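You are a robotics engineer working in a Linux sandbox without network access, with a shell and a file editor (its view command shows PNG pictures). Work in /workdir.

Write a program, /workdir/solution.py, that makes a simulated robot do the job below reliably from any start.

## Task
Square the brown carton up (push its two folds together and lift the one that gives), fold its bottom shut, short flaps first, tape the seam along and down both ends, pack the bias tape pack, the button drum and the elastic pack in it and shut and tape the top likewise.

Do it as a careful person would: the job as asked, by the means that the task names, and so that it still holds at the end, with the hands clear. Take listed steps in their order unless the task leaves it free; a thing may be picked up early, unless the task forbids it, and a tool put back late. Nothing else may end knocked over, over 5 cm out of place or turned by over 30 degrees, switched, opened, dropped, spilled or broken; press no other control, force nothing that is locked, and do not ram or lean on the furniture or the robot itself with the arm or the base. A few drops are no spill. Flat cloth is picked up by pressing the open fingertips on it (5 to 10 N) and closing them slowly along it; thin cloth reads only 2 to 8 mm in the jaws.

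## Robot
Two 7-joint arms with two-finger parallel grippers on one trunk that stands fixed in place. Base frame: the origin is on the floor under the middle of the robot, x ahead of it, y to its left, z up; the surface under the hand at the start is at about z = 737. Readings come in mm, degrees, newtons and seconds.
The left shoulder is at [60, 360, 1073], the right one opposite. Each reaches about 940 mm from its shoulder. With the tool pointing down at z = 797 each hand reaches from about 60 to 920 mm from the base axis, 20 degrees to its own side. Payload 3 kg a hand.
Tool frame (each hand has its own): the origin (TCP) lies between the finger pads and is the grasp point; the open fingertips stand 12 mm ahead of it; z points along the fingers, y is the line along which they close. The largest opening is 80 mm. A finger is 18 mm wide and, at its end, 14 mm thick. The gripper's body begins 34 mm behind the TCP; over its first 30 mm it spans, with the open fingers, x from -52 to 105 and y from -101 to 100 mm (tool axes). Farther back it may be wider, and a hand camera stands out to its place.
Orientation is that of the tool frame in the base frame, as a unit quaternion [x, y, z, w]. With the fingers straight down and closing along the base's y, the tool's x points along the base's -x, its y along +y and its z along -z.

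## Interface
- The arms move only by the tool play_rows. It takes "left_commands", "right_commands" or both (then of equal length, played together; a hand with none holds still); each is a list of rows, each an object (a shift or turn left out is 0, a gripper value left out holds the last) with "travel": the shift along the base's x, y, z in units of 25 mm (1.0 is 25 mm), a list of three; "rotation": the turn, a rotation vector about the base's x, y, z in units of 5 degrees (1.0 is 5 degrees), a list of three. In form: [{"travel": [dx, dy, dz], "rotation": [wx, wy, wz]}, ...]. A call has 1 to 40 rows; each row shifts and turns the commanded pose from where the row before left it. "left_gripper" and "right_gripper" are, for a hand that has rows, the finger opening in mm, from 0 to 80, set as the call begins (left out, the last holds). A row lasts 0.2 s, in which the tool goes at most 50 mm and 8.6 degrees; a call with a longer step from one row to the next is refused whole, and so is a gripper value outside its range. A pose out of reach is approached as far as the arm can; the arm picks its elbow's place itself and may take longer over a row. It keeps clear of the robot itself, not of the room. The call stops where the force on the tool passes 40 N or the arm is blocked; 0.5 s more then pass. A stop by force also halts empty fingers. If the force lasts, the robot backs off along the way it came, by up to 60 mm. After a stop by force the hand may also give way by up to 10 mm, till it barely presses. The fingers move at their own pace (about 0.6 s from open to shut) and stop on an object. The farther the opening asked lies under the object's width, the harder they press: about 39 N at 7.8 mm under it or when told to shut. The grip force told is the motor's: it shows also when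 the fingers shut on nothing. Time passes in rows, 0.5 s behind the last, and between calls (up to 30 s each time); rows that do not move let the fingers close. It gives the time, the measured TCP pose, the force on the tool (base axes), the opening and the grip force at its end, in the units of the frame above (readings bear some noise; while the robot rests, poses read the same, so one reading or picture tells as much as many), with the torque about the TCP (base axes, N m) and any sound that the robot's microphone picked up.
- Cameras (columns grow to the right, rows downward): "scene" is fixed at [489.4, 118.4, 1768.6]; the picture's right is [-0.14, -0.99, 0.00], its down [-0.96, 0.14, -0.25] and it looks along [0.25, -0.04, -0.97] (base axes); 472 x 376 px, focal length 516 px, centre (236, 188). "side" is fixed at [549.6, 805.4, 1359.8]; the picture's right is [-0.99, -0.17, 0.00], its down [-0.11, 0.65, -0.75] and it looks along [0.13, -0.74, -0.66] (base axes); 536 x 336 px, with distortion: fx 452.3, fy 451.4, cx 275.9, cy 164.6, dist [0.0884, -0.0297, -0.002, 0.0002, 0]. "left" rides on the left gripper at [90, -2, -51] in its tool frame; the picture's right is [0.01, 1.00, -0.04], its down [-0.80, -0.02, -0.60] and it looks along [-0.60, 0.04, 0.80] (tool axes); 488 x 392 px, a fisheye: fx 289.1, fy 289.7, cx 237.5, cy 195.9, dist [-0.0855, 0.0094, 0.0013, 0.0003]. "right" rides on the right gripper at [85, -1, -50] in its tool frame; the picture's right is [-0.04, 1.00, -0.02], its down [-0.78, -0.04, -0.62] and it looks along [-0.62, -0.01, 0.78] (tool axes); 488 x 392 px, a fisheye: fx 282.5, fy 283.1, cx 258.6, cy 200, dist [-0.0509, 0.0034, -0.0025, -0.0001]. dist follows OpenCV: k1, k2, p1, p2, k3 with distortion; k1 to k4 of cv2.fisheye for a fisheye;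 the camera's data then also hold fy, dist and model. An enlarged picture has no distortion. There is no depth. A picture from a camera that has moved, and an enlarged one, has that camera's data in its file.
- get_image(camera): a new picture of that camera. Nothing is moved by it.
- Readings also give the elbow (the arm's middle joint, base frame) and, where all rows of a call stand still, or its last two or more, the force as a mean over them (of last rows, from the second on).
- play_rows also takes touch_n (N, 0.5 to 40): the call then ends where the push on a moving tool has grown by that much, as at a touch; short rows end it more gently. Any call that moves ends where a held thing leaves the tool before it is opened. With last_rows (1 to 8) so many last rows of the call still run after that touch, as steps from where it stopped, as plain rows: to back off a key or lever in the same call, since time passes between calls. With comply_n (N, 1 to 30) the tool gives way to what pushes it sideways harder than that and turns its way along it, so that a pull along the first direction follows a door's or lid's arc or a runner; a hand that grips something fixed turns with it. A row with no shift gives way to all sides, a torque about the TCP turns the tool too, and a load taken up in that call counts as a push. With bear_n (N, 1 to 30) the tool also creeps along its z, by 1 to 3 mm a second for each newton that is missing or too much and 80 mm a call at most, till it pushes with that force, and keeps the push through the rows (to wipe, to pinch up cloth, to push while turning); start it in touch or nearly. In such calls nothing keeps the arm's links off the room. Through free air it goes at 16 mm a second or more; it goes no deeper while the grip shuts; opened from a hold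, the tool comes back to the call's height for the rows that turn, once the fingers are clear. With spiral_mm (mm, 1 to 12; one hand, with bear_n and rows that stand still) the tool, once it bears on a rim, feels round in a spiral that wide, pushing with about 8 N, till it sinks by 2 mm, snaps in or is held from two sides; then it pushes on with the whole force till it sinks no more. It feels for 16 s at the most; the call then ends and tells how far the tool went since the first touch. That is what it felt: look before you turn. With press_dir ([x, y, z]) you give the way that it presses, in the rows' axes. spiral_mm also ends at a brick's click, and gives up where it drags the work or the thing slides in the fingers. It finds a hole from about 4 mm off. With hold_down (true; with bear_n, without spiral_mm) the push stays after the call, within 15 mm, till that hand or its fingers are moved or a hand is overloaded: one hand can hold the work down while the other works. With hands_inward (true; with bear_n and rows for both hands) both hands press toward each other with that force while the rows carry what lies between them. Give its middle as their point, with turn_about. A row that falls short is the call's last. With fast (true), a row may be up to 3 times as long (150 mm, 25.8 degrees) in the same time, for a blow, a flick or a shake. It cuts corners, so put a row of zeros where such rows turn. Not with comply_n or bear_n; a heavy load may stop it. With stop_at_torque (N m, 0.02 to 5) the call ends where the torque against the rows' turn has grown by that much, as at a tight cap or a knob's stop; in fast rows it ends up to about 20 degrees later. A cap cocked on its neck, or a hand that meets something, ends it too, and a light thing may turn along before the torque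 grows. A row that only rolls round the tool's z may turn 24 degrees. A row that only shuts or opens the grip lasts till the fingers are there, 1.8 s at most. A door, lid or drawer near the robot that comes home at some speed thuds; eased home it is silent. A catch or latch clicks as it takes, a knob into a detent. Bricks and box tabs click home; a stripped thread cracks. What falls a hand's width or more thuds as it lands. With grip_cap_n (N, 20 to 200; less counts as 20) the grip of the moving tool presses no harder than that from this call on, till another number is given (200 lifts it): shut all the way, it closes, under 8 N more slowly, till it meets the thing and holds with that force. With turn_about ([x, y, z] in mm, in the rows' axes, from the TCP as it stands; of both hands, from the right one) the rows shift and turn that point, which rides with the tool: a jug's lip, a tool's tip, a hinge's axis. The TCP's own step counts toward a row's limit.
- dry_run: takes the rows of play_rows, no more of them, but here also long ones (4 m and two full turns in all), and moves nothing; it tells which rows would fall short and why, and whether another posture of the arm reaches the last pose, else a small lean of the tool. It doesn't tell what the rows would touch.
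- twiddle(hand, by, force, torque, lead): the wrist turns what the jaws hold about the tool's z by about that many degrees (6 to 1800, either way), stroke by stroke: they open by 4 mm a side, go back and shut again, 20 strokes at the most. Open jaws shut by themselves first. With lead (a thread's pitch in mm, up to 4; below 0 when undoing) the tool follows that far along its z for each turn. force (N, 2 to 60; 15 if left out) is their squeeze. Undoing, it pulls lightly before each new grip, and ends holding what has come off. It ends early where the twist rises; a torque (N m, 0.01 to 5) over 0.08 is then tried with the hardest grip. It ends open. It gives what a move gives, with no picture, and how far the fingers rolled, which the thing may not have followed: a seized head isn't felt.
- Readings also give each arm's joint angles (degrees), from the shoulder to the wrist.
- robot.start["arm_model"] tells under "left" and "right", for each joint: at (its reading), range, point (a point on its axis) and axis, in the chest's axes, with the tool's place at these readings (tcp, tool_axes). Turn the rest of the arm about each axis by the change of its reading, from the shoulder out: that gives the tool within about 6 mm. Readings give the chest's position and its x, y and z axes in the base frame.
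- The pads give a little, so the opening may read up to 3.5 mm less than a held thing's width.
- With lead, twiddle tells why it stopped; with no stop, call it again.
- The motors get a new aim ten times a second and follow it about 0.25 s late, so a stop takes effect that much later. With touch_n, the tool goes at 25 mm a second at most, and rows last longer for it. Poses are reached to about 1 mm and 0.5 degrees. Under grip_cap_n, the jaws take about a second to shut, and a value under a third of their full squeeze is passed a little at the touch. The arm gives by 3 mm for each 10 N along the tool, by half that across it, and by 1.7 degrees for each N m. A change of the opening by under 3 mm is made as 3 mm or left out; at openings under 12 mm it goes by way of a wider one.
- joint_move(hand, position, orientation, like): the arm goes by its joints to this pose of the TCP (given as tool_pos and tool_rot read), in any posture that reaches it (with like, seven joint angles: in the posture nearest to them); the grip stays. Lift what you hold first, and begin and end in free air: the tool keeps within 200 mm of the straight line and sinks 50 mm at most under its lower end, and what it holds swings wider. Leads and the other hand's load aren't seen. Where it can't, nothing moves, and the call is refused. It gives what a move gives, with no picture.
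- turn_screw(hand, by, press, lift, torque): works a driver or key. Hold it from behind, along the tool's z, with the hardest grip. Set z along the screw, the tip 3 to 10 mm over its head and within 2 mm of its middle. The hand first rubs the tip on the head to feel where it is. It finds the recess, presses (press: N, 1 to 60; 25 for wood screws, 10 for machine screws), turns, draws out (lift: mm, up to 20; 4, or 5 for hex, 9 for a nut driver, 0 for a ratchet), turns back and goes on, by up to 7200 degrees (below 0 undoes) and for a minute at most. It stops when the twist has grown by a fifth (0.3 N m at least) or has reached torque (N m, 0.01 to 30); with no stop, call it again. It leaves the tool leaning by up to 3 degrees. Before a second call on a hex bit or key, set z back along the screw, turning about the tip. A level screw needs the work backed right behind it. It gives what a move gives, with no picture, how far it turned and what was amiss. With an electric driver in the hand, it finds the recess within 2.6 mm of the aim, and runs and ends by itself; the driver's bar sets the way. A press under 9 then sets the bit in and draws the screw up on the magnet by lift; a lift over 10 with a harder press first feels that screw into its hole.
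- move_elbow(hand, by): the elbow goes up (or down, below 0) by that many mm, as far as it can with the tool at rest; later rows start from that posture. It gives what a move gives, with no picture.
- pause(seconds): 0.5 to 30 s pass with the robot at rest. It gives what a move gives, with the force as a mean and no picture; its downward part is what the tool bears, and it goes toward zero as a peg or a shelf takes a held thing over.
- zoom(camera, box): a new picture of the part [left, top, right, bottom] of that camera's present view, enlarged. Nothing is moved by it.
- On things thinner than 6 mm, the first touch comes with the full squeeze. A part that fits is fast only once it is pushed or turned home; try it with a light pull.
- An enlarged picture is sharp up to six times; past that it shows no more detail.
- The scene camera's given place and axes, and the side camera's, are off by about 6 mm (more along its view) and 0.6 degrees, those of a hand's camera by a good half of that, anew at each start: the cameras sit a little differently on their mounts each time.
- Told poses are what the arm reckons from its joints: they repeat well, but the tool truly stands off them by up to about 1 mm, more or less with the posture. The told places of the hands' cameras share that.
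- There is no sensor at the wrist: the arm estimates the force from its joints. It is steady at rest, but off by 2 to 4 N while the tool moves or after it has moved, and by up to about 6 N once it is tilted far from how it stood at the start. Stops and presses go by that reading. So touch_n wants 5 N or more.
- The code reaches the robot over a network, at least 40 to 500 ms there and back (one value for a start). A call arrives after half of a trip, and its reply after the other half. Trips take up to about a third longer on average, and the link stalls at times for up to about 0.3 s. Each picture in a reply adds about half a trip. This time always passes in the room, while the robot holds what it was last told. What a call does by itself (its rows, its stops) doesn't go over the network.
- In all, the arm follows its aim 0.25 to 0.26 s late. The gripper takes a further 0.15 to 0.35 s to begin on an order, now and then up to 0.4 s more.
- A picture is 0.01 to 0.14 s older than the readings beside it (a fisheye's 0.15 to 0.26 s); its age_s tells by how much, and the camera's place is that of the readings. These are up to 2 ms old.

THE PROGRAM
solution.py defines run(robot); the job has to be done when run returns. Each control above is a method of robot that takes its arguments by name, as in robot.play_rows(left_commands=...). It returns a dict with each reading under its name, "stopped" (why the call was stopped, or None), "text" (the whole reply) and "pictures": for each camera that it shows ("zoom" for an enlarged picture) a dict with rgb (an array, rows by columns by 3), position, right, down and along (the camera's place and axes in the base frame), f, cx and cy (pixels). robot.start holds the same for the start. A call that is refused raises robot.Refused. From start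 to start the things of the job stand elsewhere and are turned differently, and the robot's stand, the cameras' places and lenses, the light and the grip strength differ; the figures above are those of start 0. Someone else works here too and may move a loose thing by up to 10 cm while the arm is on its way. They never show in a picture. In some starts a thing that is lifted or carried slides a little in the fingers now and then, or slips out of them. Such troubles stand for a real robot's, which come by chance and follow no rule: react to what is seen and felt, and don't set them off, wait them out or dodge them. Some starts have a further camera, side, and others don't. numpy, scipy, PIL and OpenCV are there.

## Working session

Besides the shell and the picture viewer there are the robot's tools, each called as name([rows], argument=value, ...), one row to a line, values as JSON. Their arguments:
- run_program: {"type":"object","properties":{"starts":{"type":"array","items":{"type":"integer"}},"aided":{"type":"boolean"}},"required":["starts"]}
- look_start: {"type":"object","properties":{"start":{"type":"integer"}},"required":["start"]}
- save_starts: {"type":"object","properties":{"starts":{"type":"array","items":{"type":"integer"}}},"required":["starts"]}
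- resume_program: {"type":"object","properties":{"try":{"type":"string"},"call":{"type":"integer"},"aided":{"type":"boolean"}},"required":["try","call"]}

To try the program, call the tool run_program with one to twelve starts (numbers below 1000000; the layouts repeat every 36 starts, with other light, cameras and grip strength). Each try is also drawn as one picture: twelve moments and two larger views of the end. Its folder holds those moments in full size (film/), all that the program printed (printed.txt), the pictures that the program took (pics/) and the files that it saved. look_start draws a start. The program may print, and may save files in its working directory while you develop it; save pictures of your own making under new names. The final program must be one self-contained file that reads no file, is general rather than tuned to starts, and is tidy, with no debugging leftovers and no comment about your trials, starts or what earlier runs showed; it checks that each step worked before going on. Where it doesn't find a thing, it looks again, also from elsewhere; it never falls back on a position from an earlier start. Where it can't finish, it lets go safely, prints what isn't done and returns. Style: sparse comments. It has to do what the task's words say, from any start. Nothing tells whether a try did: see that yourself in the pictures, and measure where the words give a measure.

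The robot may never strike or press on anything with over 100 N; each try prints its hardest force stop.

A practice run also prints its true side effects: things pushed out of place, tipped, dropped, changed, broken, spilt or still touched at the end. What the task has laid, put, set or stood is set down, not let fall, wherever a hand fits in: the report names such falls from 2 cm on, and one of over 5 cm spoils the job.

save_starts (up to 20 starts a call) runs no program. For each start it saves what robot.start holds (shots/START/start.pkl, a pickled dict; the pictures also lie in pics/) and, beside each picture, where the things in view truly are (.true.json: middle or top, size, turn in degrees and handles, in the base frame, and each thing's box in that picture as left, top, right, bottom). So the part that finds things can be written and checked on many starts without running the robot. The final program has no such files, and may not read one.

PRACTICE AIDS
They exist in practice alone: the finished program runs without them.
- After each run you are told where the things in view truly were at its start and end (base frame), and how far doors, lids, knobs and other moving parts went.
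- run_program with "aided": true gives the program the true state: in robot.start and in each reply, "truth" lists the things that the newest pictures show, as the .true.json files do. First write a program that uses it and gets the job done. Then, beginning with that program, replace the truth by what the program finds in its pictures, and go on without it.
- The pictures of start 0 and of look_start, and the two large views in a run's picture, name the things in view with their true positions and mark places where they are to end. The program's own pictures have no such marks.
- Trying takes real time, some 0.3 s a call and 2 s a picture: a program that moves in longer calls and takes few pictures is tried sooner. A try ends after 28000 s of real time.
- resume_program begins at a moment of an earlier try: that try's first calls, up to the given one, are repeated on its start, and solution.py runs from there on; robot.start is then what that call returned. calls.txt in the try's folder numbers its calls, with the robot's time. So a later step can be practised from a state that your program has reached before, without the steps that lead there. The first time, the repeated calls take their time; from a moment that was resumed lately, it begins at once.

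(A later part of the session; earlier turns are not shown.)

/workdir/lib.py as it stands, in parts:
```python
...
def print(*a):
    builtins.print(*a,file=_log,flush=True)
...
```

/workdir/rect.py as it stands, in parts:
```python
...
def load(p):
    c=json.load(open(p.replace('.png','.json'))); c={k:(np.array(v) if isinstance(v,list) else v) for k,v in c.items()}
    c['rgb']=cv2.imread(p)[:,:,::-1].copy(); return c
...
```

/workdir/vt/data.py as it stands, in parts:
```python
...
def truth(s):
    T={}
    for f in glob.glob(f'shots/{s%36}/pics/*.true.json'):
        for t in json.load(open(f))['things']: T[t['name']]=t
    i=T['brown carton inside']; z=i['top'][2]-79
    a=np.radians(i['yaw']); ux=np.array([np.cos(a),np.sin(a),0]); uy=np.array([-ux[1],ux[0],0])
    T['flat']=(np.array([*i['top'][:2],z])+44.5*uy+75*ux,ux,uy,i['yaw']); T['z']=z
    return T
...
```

```bash
cd /workdir && for f in e20 e21 e22 e23 e24 e25 s1; do echo "#### $f"; cat exp/$f.py; done; cat kin.py
```

```text
#### e20
def run(robot):
    b=Bot(robot); c=V(563.6,110.8,910); v=rot(Z,100)@X; u=np.cross(v,Z)
    def B(a,bb,w): return c+u*a+v*bb+Z*w
    RB=zx(-v*sn(35)-Z*cs(35),-u)
    def back(a,r=45,off=0):
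        d=Z*cs(a)-v*sn(a); n=v*cs(a)+Z*sn(a); return touch_at(B(-35,77,4)+d*r+n*(2+off),n,RB),RB
    b.mv('left',*back(25,45,50),g=0); b.mv('left',[back(30),back(50),back(70),back(90),back(90,45,-10)],step=8); b.st('back'); print(b.q('left'))
    b.mv('right',g=80,still=4); b.st('open'); b.pic('left')
    d=unit(u-v); RH=zx(-Z*cs(30)-d*sn(30),d)
    def near(a,r=55,off=0):
        d=Z*cs(a)+v*sn(a); n=-v*cs(a)+Z*sn(a); return tip_at(B(17,-77,4)+d*r+n*(2+off),n,RH,80,-v),RH
    b.mv('right',*near(0,60,15))
    for a in ((0,58),(20,56),(40,54),(60,52),(80,50),(90,48,-9)):
        b.mv('right',*near(*a),step=8); b.st(a)
    b.pic('right'); b.pic('left')
    b.by('left',v*40+Z*40,step=15); b.st('left off'); b.pic('right')
    R=down(12); P=V(816,498,737+33)+rot(Z,12)@V(-42,-18,0)
    b.mv('left',[(B(0,220,60),RB),(P+Z*120,R)],g=50); b.mv('left',P,step=20); b.mv('left',g=0,still=5); print(b.w('left'))
    b.mv('left',P+Z*150,step=25); b.mv('left',V(600,420,1100),down(10),step=25); print(b.q('left'))
    b.pic('side'); b.st('ready'); print(b.q('left'),b.q('right'))
    cc,uu=boxc(b); c[:2]=cc[:2]; u=unit(uu*V(1,1,0)); v=np.cross(Z,u); print(c,u*100)
    A=np.array([u,v,Z])
    def st(t):
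        print(t,'roller',A@(b.pos('left')+b.R('left')@ROLLER-c),'F',A@b.F('left'),'M%.2f'%(b.M('left')@v),'FR',A@b.F('right'),b.w('left'),'box',A@(V(*b.T['brown carton']['centre'])-c))
    def g(a,w,phi,vv=0): return gunpose(B(a,vv,w),phi,v)
    b.mv('left',[g(-160,26,60,120),g(-150,-14,85),g(-140,-50,85)],step=20,still=2); st('near'); print(b.q('left')); b.pic('side')
    for p in ((-120,-50,85),(-120,-20,85),(-120,3,85),(-119,12,85),(-114,18,90),(-100,18,95),(-95,14,100),(-70,13,100),(-50,13,100)):
        b.mv('left',*g(*p),step=6,still=2); st(p)
    print(b.q('left'),b.q('right')); b.pic('side'); b.pic('scene')
    b.by('right',Z*25,step=15); b.st('off')
    RS=zx(-Z*cs(35)+v*sn(35),-v); P=touch_at(B(30,-56,6),Z,RS)
    b.mv('right',P+Z*18,RS); b.mv('right',P-Z*9,step=5); b.st('side'); b.pic('side'); b.pic('right')
    for p in ((-10,13,100),(40,13,95),(80,13,90),(108,14,80),(108,14,60),(110,15,40),(118,12,40),(121,4,40),(120,-10,40),(120,-30,40),(120,-50,40)):
        b.mv('left',*g(*p),step=8,turn=5,still=2); st(p)
    b.st(''); b.pic('side'); b.pic('right'); b.pic('scene'); print(b.q('left'),b.q('right'))
    for p in ((124,-55,50),(130,-62,60),(135,-70,70),(138,-80,80),(145,-90,85),(170,-80,85),(220,0,85)):
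        b.mv('left',*g(*p),step=8,turn=5,still=2); st(p)
    b.pic('scene'); b.pic('side'); print(b.q('left'),b.q('right'))
#### e21
def run(robot):
    b=Bot(robot); c=V(568.5,103.5,910); u=unit(V(98,20.1,0)); v=np.cross(Z,u)
    def B(a,bb,w): return c+u*a+v*bb+Z*w
    A=np.array([u,v,Z])
    def st(t):
        print(t,'roller',A@(b.pos('left')+b.R('left')@ROLLER-c),'F',A@b.F('left'),'M%.2f'%(b.M('left')@v),'FR',A@b.F('right'),b.w('left'))
    def g(a,w,phi,vv=0): return gunpose(B(a,vv,w),phi,v)
    for p in ((108,14,60),(110,15,40),(120,17,40),(131,14,38),(133,0,38),(130,-8,38),(122,-10,38),(122,-30,38),(122,-50,38)):
        b.mv('left',*g(*p),step=8,turn=5,still=2); st(p)
    b.st(''); b.pic('side'); b.pic('left'); b.pic('scene'); print(b.q('left'),b.q('right'))
    for p in ((124,-55,50),(130,-62,60),(135,-70,70),(138,-80,80),(145,-90,85),(170,-80,85),(220,0,85)):
        b.mv('left',*g(*p),step=8,turn=5,still=2); st(p); hzoom(b,'left',B(114,0,-50),70)
    b.by('right',Z*30); b.mv('left',[g(160,60,60,150),(V(700,450,1000),down(10))])
    b.mv('right',B(100,0,120),zx(-Z,u)); b.mv('right',B(140,0,30),zx(-Z,u)); b.pic('right'); hzoom(b,'right',B(114,0,-30),90)
    b.mv('right',B(100,-200,120),zx(-Z,u)); b.mv('right',B(-100,-100,120),zx(-Z,-v));  b.mv('right',B(-150,0,50),zx(-Z,-u)); b.pic('right'); hzoom(b,'right',B(-114,0,-30),90)
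#### e22
def run(robot):
    b=Bot(robot); c=V(568.5,103.5,910); u=unit(V(98,20.1,0)); v=np.cross(Z,u)
    def B(a,bb,w): return c+u*a+v*bb+Z*w
    A=np.array([u,v,Z])
    def st(t):
        print(t,'roller',A@(b.pos('left')+b.R('left')@ROLLER-c),'F',A@b.F('left'),'M%.2f'%(b.M('left')@v),'FR',A@b.F('right'),b.w('left'))
    def g(a,w,phi,vv=0): return gunpose(B(a,vv,w),phi,v)
    for p in ((145,-58,45),(165,-58,55),(185,-58,65),(200,-58,72),(215,-58,80),(230,-58,85)):
        b.mv('left',*g(*p),step=8,turn=5,still=2); st(p)
    b.by('right',Z*30,still=2); b.sync()
    R=down(12); P=V(816,498,737+33)+rot(Z,12)@V(-42,-18,0)
    b.mv('left',[g(180,60,85,100),g(20,70,80,170),(V(620,430,1060),down(10)),(P+Z*150,R)]); b.mv('left',P+Z*10,step=20); b.mv('left',P-Z*1,step=4); b.st('down'); b.mv('left',g=50,still=4); b.mv('left',P+Z*150); b.pic('left'); print(b.T['red tape gun'])
    b.pic('side'); cc,uu=boxc(b); c[:2]=cc[:2]; u=unit(uu*V(1,1,0)); v=np.cross(Z,u); print(c,u*100)
    def two(h,gap,roll,pitch,du=0):
        out=[]
        for s in (1,-1):
            x=-Z*cs(roll)-u*sn(roll); R=rot(u,s*pitch)@zx(-s*v,x)
            out.append((touch_at(B(du,s*(79+gap),h-173),s*v,R,50),R))
        return out
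    def go2(*ps,**k): return b.go(left=[p[0] for p in ps],right=[p[1] for p in ps],**k)
    for h,p in zip(HANDS,two(230,100,0,40)):
        print(p[1][:,2]); jmv(b,h,*p,q7=-130)
    go2(two(113,20,0,40),step=25,lg=50,rg=50); b.pic('scene'); b.st('near'); print(b.q('left'),b.q('right'))
    go2(two(113,-6,0,40),step=6); b.st('press')
    go2(two(150,-6,0,30),two(195,-6,10,0),two(195,-6,90,0),step=20); b.pic('scene'); b.st('90'); print(b.q('left'),b.q('right')); zat(b,'scene',c+Z*130,130)
    go2(two(175,-6,170,0),two(120,-6,180,30),two(75,-6,180,40),step=20); b.pic('scene'); b.st('180'); print(b.q('left'),b.q('right'))
    go2(two(65,-6,180,40),step=4); b.st('down')
    go2(two(65,25,180,40),step=8); b.st('rel')
    go2(two(230,100,180,40)); b.pic('scene'); b.pic('left'); b.pic('right'); b.st('away')
    for t in b.T.values():
        if 'wall' in t['name']: print({k:v for k,v in t.items() if k in('name','centre','now')})
#### e23
def run(robot):
    b=Bot(robot); c=V(568.5,102.5,910); u=unit(V(98,20.1,0)); v=np.cross(Z,u)
    def B(a,bb,w): return c+u*a+v*bb+Z*w
    def two(h,gap,roll,pitch,du=0):
        out=[]
        for s in (1,-1):
            x=-Z*cs(roll)-u*sn(roll); R=rot(u,s*pitch)@zx(-s*v,x)
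            out.append((touch_at(B(du,s*(79+gap),h-173),s*v,R,50),R))
        return out
    def go2(*ps,**k): return b.go(left=[p[0] for p in ps],right=[p[1] for p in ps],**k)
    go2(two(110,20,0,40)); go2(two(110,-6,0,40),step=6); b.st('press')
    go2(two(150,-6,0,30),two(195,-6,10,0),two(195,-6,90,0),two(175,-6,170,0),two(120,-6,180,20),two(95,-6,180,25),step=20); b.pic('scene'); b.st('180'); print(b.T['brown carton'])
    h=95-(b.T['brown carton']['centre'][2]-789); print(h)
    go2(two(h-1,-6,180,25),step=4); b.st('down')
    go2(two(h,25,180,25),step=8); b.st('rel')
    go2(two(230,100,180,30)); b.pic('scene'); b.st('away')
    cc,uu=boxc(b); c=V(*cc[:2],836.5); u=-unit(uu*V(1,1,0)); v=np.cross(Z,u); print(c,u*100)
    jmv(b,'right',B(45,-77,160),zx(-Z,u),q7=-140)
    b.mv('right',B(45,-77,115),g=40); b.mv('right',B(45,-77,66),step=15); b.mv('right',g=0,still=4); b.st('grip'); print(b.w('right'))
    jmv(b,'left',V(547,380,1000),zx(-Y,-Z),q7=-130)
    c0=c; c1=V(470,110,836.5); path=[]; u0=u; da=-90-np.degrees(np.arctan2(u[1],u[0]))
    for t in np.linspace(0,1,8)[1:]:
        c=c0+(c1-c0)*t; u=rot(Z,da*t)@u0; v=np.cross(Z,u); path.append((B(45,-77,66),zx(-Z,u)))
    b.mv('right',path,turn=6); b.pic('side'); b.pic('left'); b.st('yawed')
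    def edge(a,at=-93,r=60):
        d=Z*cs(a)-v*sn(a); return B(at,77,4)+d*r,zx(u,-d)
    b.mv('left',*edge(0,-150),g=40); b.mv('left',*edge(0),step=15); b.mv('left',g=0,still=4); b.st('grip'); print(b.w('left'))
    for a in (-20,-40,-60,-75,-60,-50,-40):
        b.mv('left',*edge(a),turn=6,still=2); b.st(a); print(b.M('left')@u)
    b.mv('right',g=40,still=4); b.mv('right',B(45,-77,160)); b.st('up'); b.pic('left'); b.pic('right')
    def RP(t,yaw=180): return rot(Z,yaw-180)@zx(-Z*cs(t)+X*sn(t),X)
    for name,P,yaw,t,off,vv,zz in (('button drum',V(674,-138,783),180,20,0,35,38),('bias tape pack',V(712,-230,781),139,4,20,-10,40)):
        R=RP(t,yaw); P=P-rot(Z,yaw-180)@X*off
        b.mv('right',P+Z*150,R,g=76); b.pic('right'); print(b.T[name]); b.mv('right',P-Z*2,step=25); b.mv('right',g=0,still=6,grip_cap_n=20); print(b.w('right'))
        b.mv('right',[(P+Z*200,R),(B(0,vv,130),RP(t))]); b.mv('right',B(0,vv,-10),step=15); b.st('in'); b.pic('right')
        for z in np.linspace(70,zz,6):
            b.mv('right',B(0,vv,z-99.5),step=6); b.st('z%d'%z)
            if b.F('right')[2]>5: break
        b.pic('side'); b.pic('right'); print(b.T[name])
        b.mv('right',g=b.w('right')+14,still=4); b.mv('right',B(0,vv,130),step=20); b.pic('right'); print(b.T[name]); b.st('out')
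#### e24
def run(robot):
    b=Bot(robot); c=V(568.5,102.5,910); u=unit(V(98,20.1,0)); v=np.cross(Z,u); c=c-u*36
    def B(a,bb,w): return c+u*a+v*bb+Z*w
    def two(h,gap,roll,pitch,du=0):
        out=[]
        for s in (1,-1):
            x=-Z*cs(roll)-u*sn(roll); R=rot(u,s*pitch)@zx(-s*v,x)
            out.append((touch_at(B(du,s*(79+gap),h-173),s*v,R,50),R))
        return out
    def go2(*ps,**k): return b.go(left=[p[0] for p in ps],right=[p[1] for p in ps],**k)
    go2(two(110,20,0,40)); go2(two(110,-6,0,40),step=6); b.st('press')
    for p in ((140,-6,0,40),(170,-6,0,40),(170,-6,0,20),(195,-6,0,0),(195,-6,90,0),(195,-6,180,0),(150,-6,180,0),(150,-6,180,20)):
        go2(two(*p),step=20); b.st(p)
    h=150-(b.T['brown carton']['centre'][2]-789); print(h)
    go2(two(h+10,-6,180,20),step=20); b.st('10')
    go2(two(h-1,-6,180,20),step=4,touch_n=8); b.st('down')
    go2(two(h,25,180,20),step=8); b.st('rel')
    go2(two(230,100,180,20)); b.pic('scene'); b.st('away')
    cc,uu=boxc(b); c=V(*cc[:2],836.5); u=-unit(uu*V(1,1,0)); v=np.cross(Z,u); print(c,u*100)
    jmv(b,'right',B(45,-77,160),zx(-Z,u),q7=-140)
    b.mv('right',B(45,-77,115),g=40); b.mv('right',B(45,-77,66),step=15); b.mv('right',g=0,still=4); b.st('grip'); print(b.w('right'))
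    RB=zx(-Z*cs(10)-v*sn(10),v)
    def out(a,r=62,off=0):
        d=Z*cs(a)+v*sn(a); n=-v*cs(a)+Z*sn(a); return touch_at(B(20,77,4)+d*r+n*(2+off),n,RB),RB
    jmv(b,'left',B(20,90,160),RB,q7=-70)
    b.mv('left',[out(0,110,10),out(0,62,10)],g=60); b.st('in'); b.pic('scene')
    for a in (20,45,70,90,110,130):
        b.mv('left',*out(a,58),step=8); b.st(a)
    b.pic('right'); b.pic('side')
    b.mv('left',[out(110),out(90),out(70),out(60,100)],step=12); b.st('rel'); b.pause(5); b.st('5s')
    jmv(b,'left',V(547,380,1000),zx(-Y,Z),q7=40)
    c0=c; c1=V(470,110,836.5); path=[]; u0=u; da=-90-np.degrees(np.arctan2(u[1],u[0]))
    for t in np.linspace(0,1,8)[1:]:
        c=c0+(c1-c0)*t; u=rot(Z,da*t)@u0; v=np.cross(Z,u); path.append((B(45,-77,66),zx(-Z,u)))
    b.mv('right',path,turn=6); b.pic('side'); b.pic('left'); b.st('yawed')
    b.mv('right',g=40,still=4); b.mv('right',B(45,-77,160)); b.st('up'); b.pic('right')
    for t in b.T.values():
        if 'wall' in t['name']: print({k:v for k,v in t.items() if k in('name','centre','now')})
#### e25
def run(robot):
    b=Bot(robot); c=V(471,109,836.5); u=-Y; v=X
    def B(a,bb,w): return c+u*a+v*bb+Z*w
    def RP(t,yaw=180): return rot(Z,yaw-180)@zx(-Z*cs(t)+X*sn(t),X)
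    for name,P,yaw,t,off,vv,zz in (('bias tape pack',V(712,-230,781),139,0,-20,-12,42),('button drum',V(674,-138,783),180,7,0,30,42),('elastic pack',V(764,-150,779),181,0,-15,-12,68)):
        R=RP(t,yaw); P=P-rot(Z,yaw-180)@X*off
        b.mv('right',P+Z*200,R,g=76); b.pic('right'); b.mv('right',P-Z*1,step=25); b.mv('right',g=0,still=6,grip_cap_n=20); print(b.w('right'))
        b.mv('right',[(P+Z*200,R),(B(0,vv,130),RP(t))]); b.mv('right',B(0,vv,-20),step=15,still=2); b.st('in')
        for z in np.arange(72,zz-1,-5):
            b.mv('right',B(0,vv,z-99.5),step=6,still=2); b.st('z%d'%z)
            if b.F('right')[2]>5: break
        b.pic('left'); b.pic('right'); print(b.T[name])
        b.mv('right',g=b.w('right')+14,still=4); b.mv('right',B(0,vv,130),step=20); b.pic('right'); print(b.T[name]); b.st('out')
#### s1
def run(robot):
    b=Bot(robot)
    b.go(left=(V(430,520,1120),down(-25)),right=(V(430,-330,1120),down(25)),step=48)
    for c in ('scene','left','right'): b.pic(c)
    i=b.T['brown carton inside']; z=i['top'][2]-79
    g=b.T['red tape gun']; P=V(*g['centre'][:2],z+33)+rot(Z,g['yaw'])@V(-42,-18,0)
    def near(P,s):
        d=(P-V(60,360*s,0))*V(1,1,0); return P-unit(d)*max(0,np.linalg.norm(d)-760)
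    first=True
    for n in ('bias tape pack','button drum','elastic pack'):
        t=b.T[n]; yaw=(t['yaw']-45)%180+45 if 'pack' in n else 135
        Q=V(*t['centre'][:2],t['foot_top_z'][1]+110)
        b.go(left=(near(P+Z*130,1),down(g['yaw'])),right=(near(Q,-1),down(yaw)),step=48,turn=8.5)
        if first: b.pic('left')
        b.pic('right'); first=False
    a=i['yaw']; ux=V(cs(a),sn(a),0); uy=np.cross(Z,ux); c=V(*i['top'][:2],z)+44.5*uy+75*ux
    b.go(left=(c+V(0,170,170),down(-90)),right=(near(c+V(0,-170,170),-1),down(90)),step=48,turn=8.5,lg=0,rg=0)
    b.pic('left'); b.pic('right')
import numpy as np,pickle
from scipy.spatial.transform import Rotation as Rot
np.set_printoptions(precision=1,suppress=True,linewidth=200)
X,Y,Z=np.eye(3)
def V(*a): return np.array(a,float)
def unit(v): v=np.asarray(v,float); return v/np.linalg.norm(v)
import math
def rot(axis,deg):
    x,y,z=axis; n=math.sqrt(x*x+y*y+z*z); x/=n;y/=n;z/=n; c=math.cos(math.radians(deg)); s=math.sin(math.radians(deg)); t=1-c
    return np.array([[t*x*x+c,t*x*y-s*z,t*x*z+s*y],[t*x*y+s*z,t*y*y+c,t*y*z-s*x],[t*x*z-s*y,t*y*z+s*x,t*z*z+c]])
DOWN=np.diag([-1.,1,-1])
def down(yaw): return rot(Z,yaw)@DOWN
def rv(R): return np.degrees(Rot.from_matrix(R).as_rotvec())
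def frame(z,y):
    z=unit(z); y=unit(np.asarray(y,float)-z*np.dot(y,z)); return np.column_stack([np.cross(y,z),y,z])
def zx(z,x):
    z=unit(z); x=unit(np.asarray(x,float)-z*np.dot(x,z)); return np.column_stack([x,np.cross(z,x),z])
AM=pickle.load(open('/workdir/shots/0/start.pkl','rb'))['arm_model']
C=V(0,0,1073)
for _m in (AM['left'],AM['right']): _m['A']=np.array([unit(a) for a in _m['axis']]); _m['P']=np.array(_m['point'],float)
def fk(h,q):
    m=AM[h]; R=np.eye(3); t=C.copy(); ax=[];pt=[]
    for i in range(7):
        a=m['A'][i]; p=m['P'][i]; ax.append(R@a); pt.append(R@p+t)
        Q=rot(a,q[i]-m['at'][i]); t=t+R@(p-Q@p); R=R@Q
    return R@V(*m['tcp'])+t,R@np.array(m['tool_axes']).T,np.array(ax),np.array(pt)
def ik(h,P,R,q,it=30):
    q=np.array(q,float); lo,hi=np.array(AM[h]['range']).T
    for _ in range(it):
        p,r,ax,pt=fk(h,q); e=np.r_[(P-p)/300,np.radians(rv(R@r.T))]
        J=np.vstack([np.cross(ax,p-pt).T/300,ax.T]); Ji=J.T@np.linalg.inv(J@J.T+1e-4*np.eye(6))
        g=np.radians(np.maximum(0,lo+20-q)-np.maximum(0,q-hi+20))*.2
        d=np.degrees(Ji@e+(np.eye(7)-Ji@J)@g); d*=min(1,15/max(abs(d).max(),1e-9)); q=np.clip(q+d,lo,hi)
        if np.linalg.norm(e)<1e-3 and abs(d).max()<.2: break
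    p,r,_,_=fk(h,q)
    return q,np.linalg.norm(P-p)+5*np.linalg.norm(rv(R@r.T))
def track(h,poses,q=None,show=True):
    q=np.array(AM[h]['at']) if q is None else q; lo,hi=np.array(AM[h]['range']).T; out=[]
    for P,R in poses:
        p,r,_,_=fk(h,q); w=rv(R@r.T); n=int(max(np.linalg.norm(P-p)/40,np.linalg.norm(w)/10))+1; worst=0
        for k in range(1,n+1):
            q,e=ik(h,p+(P-p)*k/n,Rot.from_rotvec(np.radians(w)*k/n).as_matrix()@r,q,8); worst=max(worst,e)
        m=np.minimum(q-lo,hi-q); out.append((worst,m.min()))
        if show: print(h,P,'q',q.round(),'err %.0f margin %.0f j%d'%(worst,m.min(),m.argmin()+1),'wrist',fk(h,q)[3][4].round(),'elb',fk(h,q)[3][3].round())
    return q,out
def cs(d): return np.cos(np.radians(d))
def sn(d): return np.sin(np.radians(d))
def spheres(h,q):
    P,R,ax,pt=fk(h,q); S=[]
    def cap(a,b,r,n=4):
        for t in np.linspace(0,1,n): S.append(np.r_[a+(b-a)*t,r])
    cap(pt[0]-ax[1]*75,pt[0]+ax[1]*75,70,3); cap(pt[0],pt[0]-Z*330,70)
    cap(pt[0],pt[0]+(pt[2]-pt[0])*.8,62,5); cap(pt[3]-ax[3]*60,pt[3]+ax[3]*60,65,3)
    d=ax[4]*np.sign(ax[4]@(pt[4]-pt[3])); cap(pt[4]-d*320,pt[4]-d*200,62,3)
    for s in (-1,1): cap(pt[4]-d*180+s*ax[5]*40,pt[4]+s*ax[5]*80,48,4)
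    cap(pt[4],P-R[:,2]*207,52,2); cap(P-R[:,2]*225,P-R[:,2]*140,48,3)
    for z in (-57,-90): cap(P+R@V(0,-82,z),P+R@V(0,82,z),24,6)
    S.append(np.r_[P+R@V(90,0,-68),25]); S.append(np.r_[P+R@V(-40,0,-65),22]); cap(P,P-R[:,2]*25,18,2)
    return np.array(S)
def gap(A,B): return (np.linalg.norm(A[:,None,:3]-B[None,:,:3],axis=2)-A[:,None,3]-B[None,:,3]).min()
def gunsph(P,R): 
    g=lambda x,y,r:np.r_[P+R@V(-(x+42),y+18,4),r]
    return np.array([g(x,-18,16) for x in range(-140,-20,25)]+[g(38+28*cs(a),8+28*sn(a),31) for a in range(0,360,45)]+[g(120,-40,29)])
def ikp(h,P,R,q7=0,q3=0):
    q=V(10,20,q3,110,0,60,q7); lo,hi=np.array(AM[h]['range']).T
    for _ in range(80):
        p,r,ax,pt=fk(h,q); e=np.r_[(P-p)/300,np.radians(rv(R@r.T))]
        J=np.vstack([np.cross(ax,p-pt).T/300,ax.T]); Ji=J.T@np.linalg.inv(J@J.T+1e-4*np.eye(6))
        g=np.zeros(7); g[2]-=np.radians(q[2]-q3)*.5
        d=np.degrees(Ji@e+(np.eye(7)-Ji@J)@g); d*=min(1,15/max(abs(d).max(),1e-9)); q=np.clip(q+d,lo,hi)
        if abs(d).max()<.05: break
    p,r,_,_=fk(h,q)
    return q,np.linalg.norm(P-p)+5*np.linalg.norm(rv(R@r.T)),np.minimum(q-lo,hi-q).min()
```

View /workdir/start0/pics/000_scene.png

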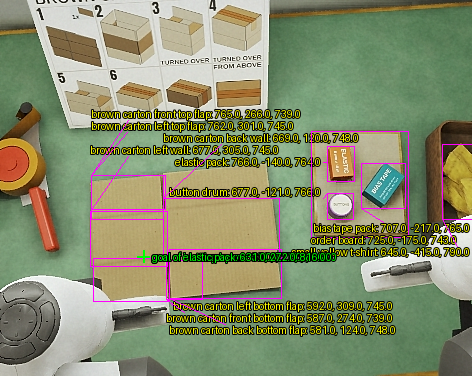

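```bash
cd /workdir && cat vt/data.py vt/plan.py vt/show.py mont.py; cat shots/0/pics/000_scene.true.json | python3 -c "
import json,sys
d=json.load(sys.stdin)
for t in (d if isinstance(d,list) else d.get('things',d)): print(t)
" | cut -c1-330
```

```text
import sys,json,glob,pickle,numpy as np,cv2
sys.path.insert(0,'/workdir')
from rect import load,proj,rect,hcat,vcat
def truth(s):
    T={}
    for f in glob.glob(f'shots/{s%36}/pics/*.true.json'):
        for t in json.load(open(f))['things']: T[t['name']]=t
    i=T['brown carton inside']; z=i['top'][2]-79
    a=np.radians(i['yaw']); ux=np.array([np.cos(a),np.sin(a),0]); uy=np.array([-ux[1],ux[0],0])
    T['flat']=(np.array([*i['top'][:2],z])+44.5*uy+75*ux,ux,uy,i['yaw']); T['z']=z
    return T
def start(s): return pickle.load(open(f'shots/{s}/start.pkl','rb'))
from show import *
import time
np.set_printoptions(precision=1,suppress=True,linewidth=200)
ims=[]
for s in range(36,48):
    T=truth(s); vs=[View(load(f'runs/034_start{s}/pics/{n}.png')) for n in ('002_scene','003_left','004_right')]
    t0=time.time(); f=find_flat(vs,740); g=find_gun(vs[1:2],T['z']); g2=find_gun(vs[:1],T['z'])
    m=np.nan_to_num(from_above(vs,'table',T['z'])); free=(m.max(0)>.5).astype(np.uint8)
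    free=cv2.morphologyEx(free,cv2.MORPH_OPEN,np.ones((3,3)))
    ys=[-200,0,200,400]; e=[PLAN[free[:,(y+640)//4].argmax(),0,0] for y in ys]
    print(s,f.origin-T['flat'][0],round(wrap(f.yaw-T['flat'][3]),1),g and g.state,g2 and g2.state,np.array(e),round(time.time()-t0,1))
    im=(np.moveaxis(m,0,-1)*255).astype(np.uint8)[::-1,::-1].copy(); cv2.putText(im,str(s),(5,15),0,.5,(0,0,255)); ims.append(im)
cv2.imwrite('m.png',vcat([hcat(ims[i:i+4]) for i in (0,4,8)]))
from data import *
for f in ('10_math','20_view','30_find'): exec(open(f'src/{f}.py').read())
def show(v,kind,solids=(),z=1):
    a=v.pic['rgb'][:,:,::-1].copy(); m=cv2.cvtColor((v.maps[kind]*255).astype(np.uint8),cv2.COLOR_GRAY2BGR); out=[]
    for im in (a,m):
        im=cv2.resize(im,None,fx=z,fy=z)
        for s in solids:
            for p,q in zip(*v.outline(s)):
                pts=np.array(v.pixels(p+(q-p)*np.linspace(0,1,12)[:,None])).T*z-.5
                cv2.polylines(im,[(pts*16).astype(np.int32)],False,(0,0,255),1,cv2.LINE_AA,4)
        out.append(im)
    return out
if __name__=='__main__':
  ims=[]
  for s in (1,9,14,25):
    d=start(s); T=truth(s); c0,ux,uy,yaw=T['flat']; ims.append(vcat(show(View(d['pictures']['left']),'card',[Frame(*c0[:2],yaw,c0[2]).place(FLAT)])))
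  cv2.imwrite('m.png',hcat(ims))
import sys
from PIL import Image, ImageDraw
import os
def mont(files,out='m.png',cols=3,scale=1.0):
    ims=[Image.open(f).convert('RGB') for f in files]
    w=int(max(i.width for i in ims)*scale); h=int(max(i.height for i in ims)*scale)
    cols=min(cols,len(ims))
    rows=(len(ims)+cols-1)//cols
    W=Image.new('RGB',(w*cols,h*rows))
    d=ImageDraw.Draw(W)
    for k,(i,f) in enumerate(zip(ims,files)):
        i=i.resize((int(i.width*scale),int(i.height*scale)),Image.LANCZOS)
        W.paste(i,((k%cols)*w,(k//cols)*h))
        d.rectangle([(k%cols)*w,(k//cols)*h,(k%cols)*w+110,(k//cols)*h+12],fill=(0,0,0))
        d.text(((k%cols)*w+2,(k//cols)*h),os.path.basename(f),fill=(255,255,0))
    W.save(out)
if __name__=='__main__':
    a=sys.argv[1:]
    mont(a[2:],cols=int(a[0]),scale=float(a[1]))
{'name': 'brown carton', 'centre': [676.0, 270.0, 739.0], 'size': [220.0, 101.0, 4.0], 'yaw': -92.0, 'tilt': 0, 'foot_top_z': [737.0, 741.0]}
{'name': 'bias tape pack', 'centre': [707.0, -217.0, 765.0], 'size': [75.0, 48.0, 32.0], 'yaw': -46.0, 'tilt': 0, 'foot_top_z': [749.0, 781.0], 'box': [361, 163, 405, 208]}
{'name': 'brown carton inside', 'top': [631.0, 272.0, 816.0], 'size': [208.0, 138.0], 'yaw': -92.0}
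{'name': 'button drum', 'centre': [677.0, -121.0, 766.0], 'size': [48.0, 48.0, 34.0], 'yaw': -99.0, 'tilt': 0, 'foot_top_z': [749.0, 783.0], 'box': [327, 193, 353, 219]}
{'name': 'elastic pack', 'centre': [766.0, -140.0, 764.0], 'size': [64.0, 43.0, 30.0], 'yaw': 176.0, 'tilt': 0, 'foot_top_z': [749.0, 779.0], 'box': [327, 146, 354, 181]}
{'name': 'brown carton left bottom flap', 'centre': [592.0, 309.0, 745.0], 'handles': [[562.0, 286.0, 746.0]], 'moves': 'turns', 'axis': [-0.04, -1.0, 0.03], 'pivot': [631.0, 307.0, 745.0], 'now': 0.0, 'shut_open': [90.0, 0.0], 'box': [93, 258, 169, 301]}
{'name': 'brown carton front bottom flap', 'centre': [587.0, 274.0, 739.0], 'handles': [[559.0, 311.0, 739.0]], 'moves': 'turns', 'axis': [0.04, 1.0, 0.0], 'pivot': [625.0, 272.0, 739.0], 'now': 0.0, 'shut_open': [90.0, 0.0], 'box': [166, 260, 202, 299]}
{'name': 'brown carton left wall', 'centre': [677.0, 305.0, 745.0], 'moves': 'turns', 'axis': [-1.0, 0.04, 0.0], 'pivot': [674.0, 230.0, 746.0], 'now': 2.0, 'shut_open': [90.0, 0.0], 'box': [90, 211, 167, 266]}
{'name': 'brown carton back bottom flap', 'centre': [581.0, 124.0, 748.0], 'handles': [[549.0, 90.0, 748.0]], 'moves': 'turns', 'axis': [-0.04, -1.0, 0.0], 'pivot': [619.0, 122.0, 748.0], 'now': 0.0, 'shut_open': [90.0, 0.0], 'box': [169, 249, 281, 298]}
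{'name': 'brown carton right bottom flap', 'centre': [583.0, 89.0, 741.0], 'handles': [[554.0, 114.0, 741.0]], 'moves': 'turns', 'axis': [0.04, 1.0, -0.03], 'pivot': [621.0, 87.0, 741.0], 'now': -0.0, 'shut_open': [90.0, 0.0]}
{'name': 'brown carton back wall', 'centre': [669.0, 120.0, 748.0], 'moves': 'turns', 'axis': [-1.0, 0.04, 0.0], 'pivot': [665.0, 10.0, 746.0], 'now': 178.0, 'shut_open': [90.0, 0.0], 'box': [163, 198, 279, 260]}
{'name': 'brown carton left top flap', 'centre': [762.0, 301.0, 745.0], 'handles': [[792.0, 300.0, 745.0]], 'moves': 'turns', 'axis': [0.04, 1.0, -0.03], 'pivot': [724.0, 303.0, 745.0], 'now': 0.0, 'shut_open': [90.0, 0.0], 'box': [91, 175, 163, 219]}
{'name': 'brown carton front top flap', 'centre': [765.0, 266.0, 739.0], 'handles': [[794.0, 265.0, 739.0]], 'moves': 'turns', 'axis': [-0.04, -1.0, 0.0], 'pivot': [726.0, 268.0, 739.0], 'now': 0.0, 'shut_open': [90.0, 0.0], 'box': [91, 175, 165, 209]}
{'name': 'order board', 'centre': [725.0, -175.0, 743.0], 'size': [188.0, 224.0, 12.0], 'yaw': -99.0, 'tilt': 0, 'foot_top_z': [737.0, 749.0], 'box': [311, 131, 408, 237]}
{'name': 'brown carton right wall', 'centre': [668.0, 85.0, 741.0], 'moves': 'turns', 'axis': [-1.0, 0.04, 0.0], 'pivot': [671.0, 160.0, 741.0], 'now': 2.0, 'shut_open': [90.0, 0.0]}
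{'name': 'small yellow t-shirt', 'centre': [645.0, -415.0, 790.0], 'corners': [[770.0, -393.0, 767.0], [710.0, -327.0, 760.0], [534.0, -464.0, 762.0], [575.0, -504.0, 763.0]], 'top_z': 869.0, 'own_corners': [[634.0, -493.0, 760.0], [640.0, -421.0, 760.0], [752.0, -387.0, 760.0], [559.0, -453.0, 760.0]], 'lies_open': 0.2, 'neck':
```

```bash
cd /workdir && ls runs | tail -30 && ls runs/033*/ && cat runs/033*/printed.txt | tail -5; cat runs/033*/log.txt | cut -c1-200 | tail -40
```

```text
016_start0
017_start0
018_start0
019_start0
020_start0
021_start0
022_start0
023_start0
024_start0
025_start0
026_start0
027_start0
028_start0
029_start0
030_start0
031_start0
032_start0
033_start0
034_start36
034_start37
034_start38
034_start39
034_start40
034_start41
034_start42
034_start43
034_start44
034_start45
034_start46
034_start47
calls.txt
film
film.png
log.txt
pics
printed.txt
q.txt
solution.py
   >> stopped in row 9 (right hand): the force on the tool passed its limit at 65 N (the readings are from after the stop); the commanded pose is now the measured one
46.5
in t344 L 547,380,1000 F 4.8,-2.2,1.3 R 460,108,817 F 1.2,-0.3,-1.2 W87 B[90 90 90 90] T[0 0 -0 -66] c 394,106,789 y90 t90
z72 t345 L 547,380,1000 F 4.7,-2.2,1.4 R 460,109,809 F 2.3,0.6,-0.7 W87 B[90 90 90 90] T[0 0 -0 -66] c 394,106,789 y90 t90
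z67 t346 L 547,380,1000 F 4.7,-2.4,1.4 R 460,109,804 F 1.6,0.5,-1.0 W87 B[90 90 90 90] T[0 0 -0 -66] c 394,106,789 y90 t90
z62 t347 L 547,380,1000 F 4.6,-2.3,1.4 R 460,109,799 F 1.9,-0.3,-1.3 W87 B[90 90 90 90] T[0 0 -0 -66] c 394,106,789 y90 t90
z57 t348 L 547,380,1000 F 4.2,-2.5,1.3 R 460,108,795 F 1.4,1.3,0.9 W87 B[90 90 90 90] T[0 0 -0 -66] c 394,106,789 y90 t90
z52 t350 L 547,380,1000 F 4.2,-2.4,1.3 R 461,109,792 F 2.1,-0.2,5.1 W87 B[90 90 90 90] T[0 0 -0 -69] c 394,106,790 y90 t90
{'name': 'bias tape pack', 'centre': [442.0, 109.0, 774.0], 'size': [75.0, 48.0, 32.0], 'yaw': -1.0, 'tilt': 1, 'foot_top_z': [757.0, 791.0]}
{'name': 'bias tape pack', 'centre': [442.0, 109.0, 757.0], 'size': [75.0, 48.0, 32.0], 'yaw': -1.0, 'tilt': 0, 'foot_top_z': [741.0, 773.0]}
out t355 L 547,380,999 F 5.7,-1.0,2.0 R 460,108,966 F 2.1,-2.3,-1.7 W87 B[90 90 90 90] T[0 0 -0 -67] c 395,106,789 y90 t90
46.5
in t369 L 547,380,1000 F 5.0,-0.5,2.5 R 502,108,816 F 2.8,0.3,-2.1 W87 B[90 90 90 90] T[0 0 -0 -67] c 395,106,789 y90 t90
z72 t371 L 547,380,1000 F 5.1,-0.6,2.5 R 502,108,808 F 1.6,0.0,-1.1 W87 B[90 90 90 90] T[0 0 -0 -67] c 395,106,789 y90 t90
z67 t372 L 547,380,1000 F 5.0,-0.5,2.5 R 503,109,805 F 0.6,-0.1,2.8 W87 B[90 90 90 90] T[0 0 -0 -67] c 395,106,789 y90 t90
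z62 t373 L 547,380,1000 F 5.1,-0.6,2.5 R 502,109,798 F 0.8,-0.4,-0.2 W87 B[90 90 90 90] T[0 0 -0 -69] c 395,106,789 y90 t90
z57 t374 L 547,380,1000 F 5.0,-0.4,2.5 R 503,109,794 F 1.9,-0.1,2.2 W87 B[90 90 90 90] T[0 0 -0 -73] c 395,106,789 y90 t90
z52 t376 L 547,380,1000 F 5.1,-0.6,2.5 R 502,109,789 F 1.7,-0.5,0.4 W87 B[90 90 90 90] T[0 0 -0 -80] c 395,106,789 y90 t90
z47 t377 L 547,380,1000 F 5.1,-0.6,2.5 R 502,109,783 F 0.4,-1.1,0.5 W87 B[90 90 90 90] T[0 0 -0 -86] c 395,106,790 y90 t90
z42 t378 L 547,380,1000 F 5.1,-0.5,2.5 R 502,109,780 F 1.6,-1.8,1.0 W87 B[90 90 90 90] T[0 0 -0 -91] c 395,106,789 y90 t90
{'name': 'button drum', 'centre': [502.0, 109.0, 764.0], 'size': [48.0, 48.0, 34.0], 'yaw': -97.0, 'tilt': 3, 'foot_top_z': [746.0, 783.0]}
{'name': 'button drum', 'centre': [501.0, 110.0, 758.0], 'size': [48.0, 48.0, 34.0], 'yaw': -97.0, 'tilt': 0, 'foot_top_z': [741.0, 774.0]}
out t383 L 547,380,1000 F 4.9,0.7,1.7 R 502,109,967 F 1.7,-0.2,-2.6 W87 B[90 90 90 90] T[0 0 -0 -67] c 395,106,789 y90 t90
41.4
in t399 L 547,380,1000 F 5.0,-1.0,1.5 R 460,109,817 F 1.8,0.0,-0.1 W87 B[90 90 90 90] T[0 0 -0 -67] c 395,106,789 y90 t90
z72 t400 L 547,380,1000 F 5.0,-1.1,2.1 R 460,108,809 F 1.6,-0.3,-0.6 W87 B[90 90 90 90] T[0 0 -0 -67] c 395,106,789 y90 t90
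{'name': 'elastic pack', 'centre': [444.0, 109.0, 795.0], 'size': [64.0, 43.0, 30.0], 'yaw': 180.0, 'tilt': 0, 'foot_top_z': [780.0, 810.0]}
{'name': 'elastic pack', 'centre': [444.0, 109.0, 788.0], 'size': [64.0, 43.0, 30.0], 'yaw': 179.0, 'tilt': 0, 'foot_top_z': [773.0, 802.0]}
out t405 L 547,380,1000 F 4.1,-1.3,1.0 R 460,109,966 F 1.3,-0.7,-1.6 W87 B[90 90 90 90] T[0 0 -0 -67] c 395,106,789 y90 t90
```

```bash
cd /workdir && cat > vt/lay.py <<'E'
from data import *
names=set()
for s in range(36):
    T=truth(s); f=T['flat']; names|={k for k in T if 'brown' not in k}
    def p(n): 
        t=T.get(n); return '%4d %4d %4d'%(*t['centre'][:2],t.get('yaw',0)) if t else ' '*14
    lf=[k for k in T if 'leaf' in k]
    print('%2d z%d flat %4d %4d %4d'%(s,T['z'],*f[0][:2],f[3]),'| gun',p('red tape gun'),'| board',p('order board'),'| leaf',p(lf[0]) if lf else '')
print(names)
E
python3 vt/lay.py; python3 vt/plan.py
```

```text
 0 z737 flat  672  195  -92 | gun                | board  725 -175  -99 | leaf 
 1 z746 flat  602   68  -97 | gun  578  400   20 | board  614 -286  -92 | leaf 
 2 z730 flat  598  209 -178 | gun                | board  679 -182  -90 | leaf 
 3 z742 flat  682  210 -105 | gun                | board  714 -169  -86 | leaf 
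 4 z735 flat  574  153  -94 | gun  703  429    3 | board  527 -178  177 | leaf 
 5 z740 flat  685  149  -74 | gun  767  497   25 | board  777 -176  -89 | leaf 
 6 z748 flat  640  131  -95 | gun                | board  650 -166 -100 | leaf 
 7 z736 flat  695  169 -105 | gun                | board  747 -138 -112 | leaf 
 8 z735 flat  523  270 -173 | gun  593  606  -13 | board  609  -53  -71 | leaf 
 9 z744 flat  636  102  -82 | gun  606  396   11 | board  635 -209 -167 | leaf  918  193  -89
10 z739 flat  585   39 -102 | gun  738  436  -22 | board  566 -271  -91 | leaf 
11 z744 flat  677  223  -94 | gun                | board  832  -79   95 | leaf 
12 z731 flat  647   35 -114 | gun  772  321    8 | board                | leaf 
13 z744 flat  586  147 -147 | gun                | board  748 -200   17 | leaf 
14 z741 flat  504  115 -135 | gun  619  475    0 | board  636 -179   83 | leaf  914  172  -97
15 z746 flat  559  273  -96 | gun                | board  663  -59 -170 | leaf 
16 z733 flat  622  243 -128 | gun                | board  678 -106   82 | leaf 
17 z744 flat  528  243  151 | gun                | board  536  -91  168 | leaf 
18 z744 flat  532  123 -166 | gun  697  437   -7 | board  611 -231  -95 | leaf 
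19 z741 flat  627  164 -118 | gun  686  508    2 | board  667 -172  -85 | leaf 
20 z742 flat  655  283  -91 | gun                | board                | leaf 
21 z746 flat  672  184  -84 | gun                | board  642 -113  103 | leaf 
22 z742 flat  677  160  -86 | gun  651  482    8 | board  735 -190   89 | leaf 
23 z740 flat  687   61  -91 | gun  769  409   -6 | board  755 -229 -100 | leaf 
24 z742 flat  601  262 -118 | gun                | board  727 -110   74 | leaf 
25 z731 flat  536  -13 -176 | gun  655  319    0 | board  563 -326 -105 | leaf 
26 z739 flat  631  210  148 | gun                | board  778 -189  -91 | leaf 
27 z730 flat  657  192 -168 | gun                | board  723 -213  -93 | leaf 
28 z733 flat  587  237 -179 | gun                | board  673 -158 -152 | leaf 
29 z741 flat  558  207 -135 | gun                | board  678 -104 -107 | leaf 
30 z745 flat  679  125 -103 | gun  803  425   -3 | board  678 -231  -85 | leaf 
31 z749 flat  666  194 -158 | gun                | board  718 -119 -135 | leaf 
32 z740 flat  705  194  -70 | gun  684  489   10 | board  684 -179   84 | leaf 
33 z748 flat  653   37  -99 | gun                | board  640 -252 -101 | leaf 
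34 z748 flat  647  157 -105 | gun                | board  673 -150   91 | leaf 
35 z747 flat  522  149 -130 | gun  650  494   16 | board  629 -143 -161 | leaf 
{'bias tape pack', 'order board', 'button drum', 'z', 'carton leaflet', 'red tape gun', 'small yellow t-shirt', 'flat', 'dark willow basket', 'elastic pack'}
36 [-4.  -3.4 -1.4] -0.0 [775.7 474.1  11.7 737. ] [775.4 466.4  12.3 737. ] [344. 360. 372. 388.] 2.8
37 [6.4 2.5 1. ] 1.1 [549.7 372.1  20.7 746. ] [570.8 377.2  20.1 746. ] [240. 256. 272. 288.] 2.7
38 [-1.2 -5.6  4.6] 0.1 [658.3 441.6  24.3 730. ] [638.8 432.7  23.5 730. ] [296. 284. 272. 260.] 2.8
39 [-5.5  2.5  2.7] 0.1 [835.4 520.1  11.8 742. ] [833.  519.2  10.5 742. ] [340. 344. 352. 356.] 2.9
40 [-0.4 -3.7  5.4] -0.2 [666.5 405.5   3.2 735. ] [670.2 404.3   1.9 735. ] [244. 268. 288. 312.] 2.9
41 [ 2.3 -1.2 -0.6] 0.8 [739.7 464.1  25.6 740. ] [749.9 488.8  24.7 740. ] [404. 384. 368. 352.] 3.0
42 [4.2 5.7 1.5] 1.5 [673.  480.3  -0.5 748. ] [687.8 490.2  -1.6 748. ] [264. 284. 304. 324.] 2.9
43 [-5.6 -4.   1.3] 1.2 [747.7 515.1   6.1 736. ] [743.5 511.1   5.7 736. ] [372. 376. 384. 396.] 2.9
44 [-1.1  3.9  5.5] 0.3 [546.9 601.3 -12.1 735. ] [552.5 604.8 -12.5 735. ] [324. 304. 284. 264.] 2.8
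45 [-7.9 -1.5  6.5] -0.1 [564.1 371.1  11.8 744. ] [563.7 370.3  10.9 744. ] [304. 280. 260. 244.] 3.0
46 [-0.8 -2.7 -1.9] 0.7 [686.9 434.1 -21.3 739. ] [692.  433.6 -22.  739. ] [284. 280. 280. 276.] 2.9
47 [-8.9  0.1  4.5] 0.5 [660.4 538.2   2.5 744. ] [659.9 549.5   2.  744. ] [364. 356. 332. 324.] 3.0
```

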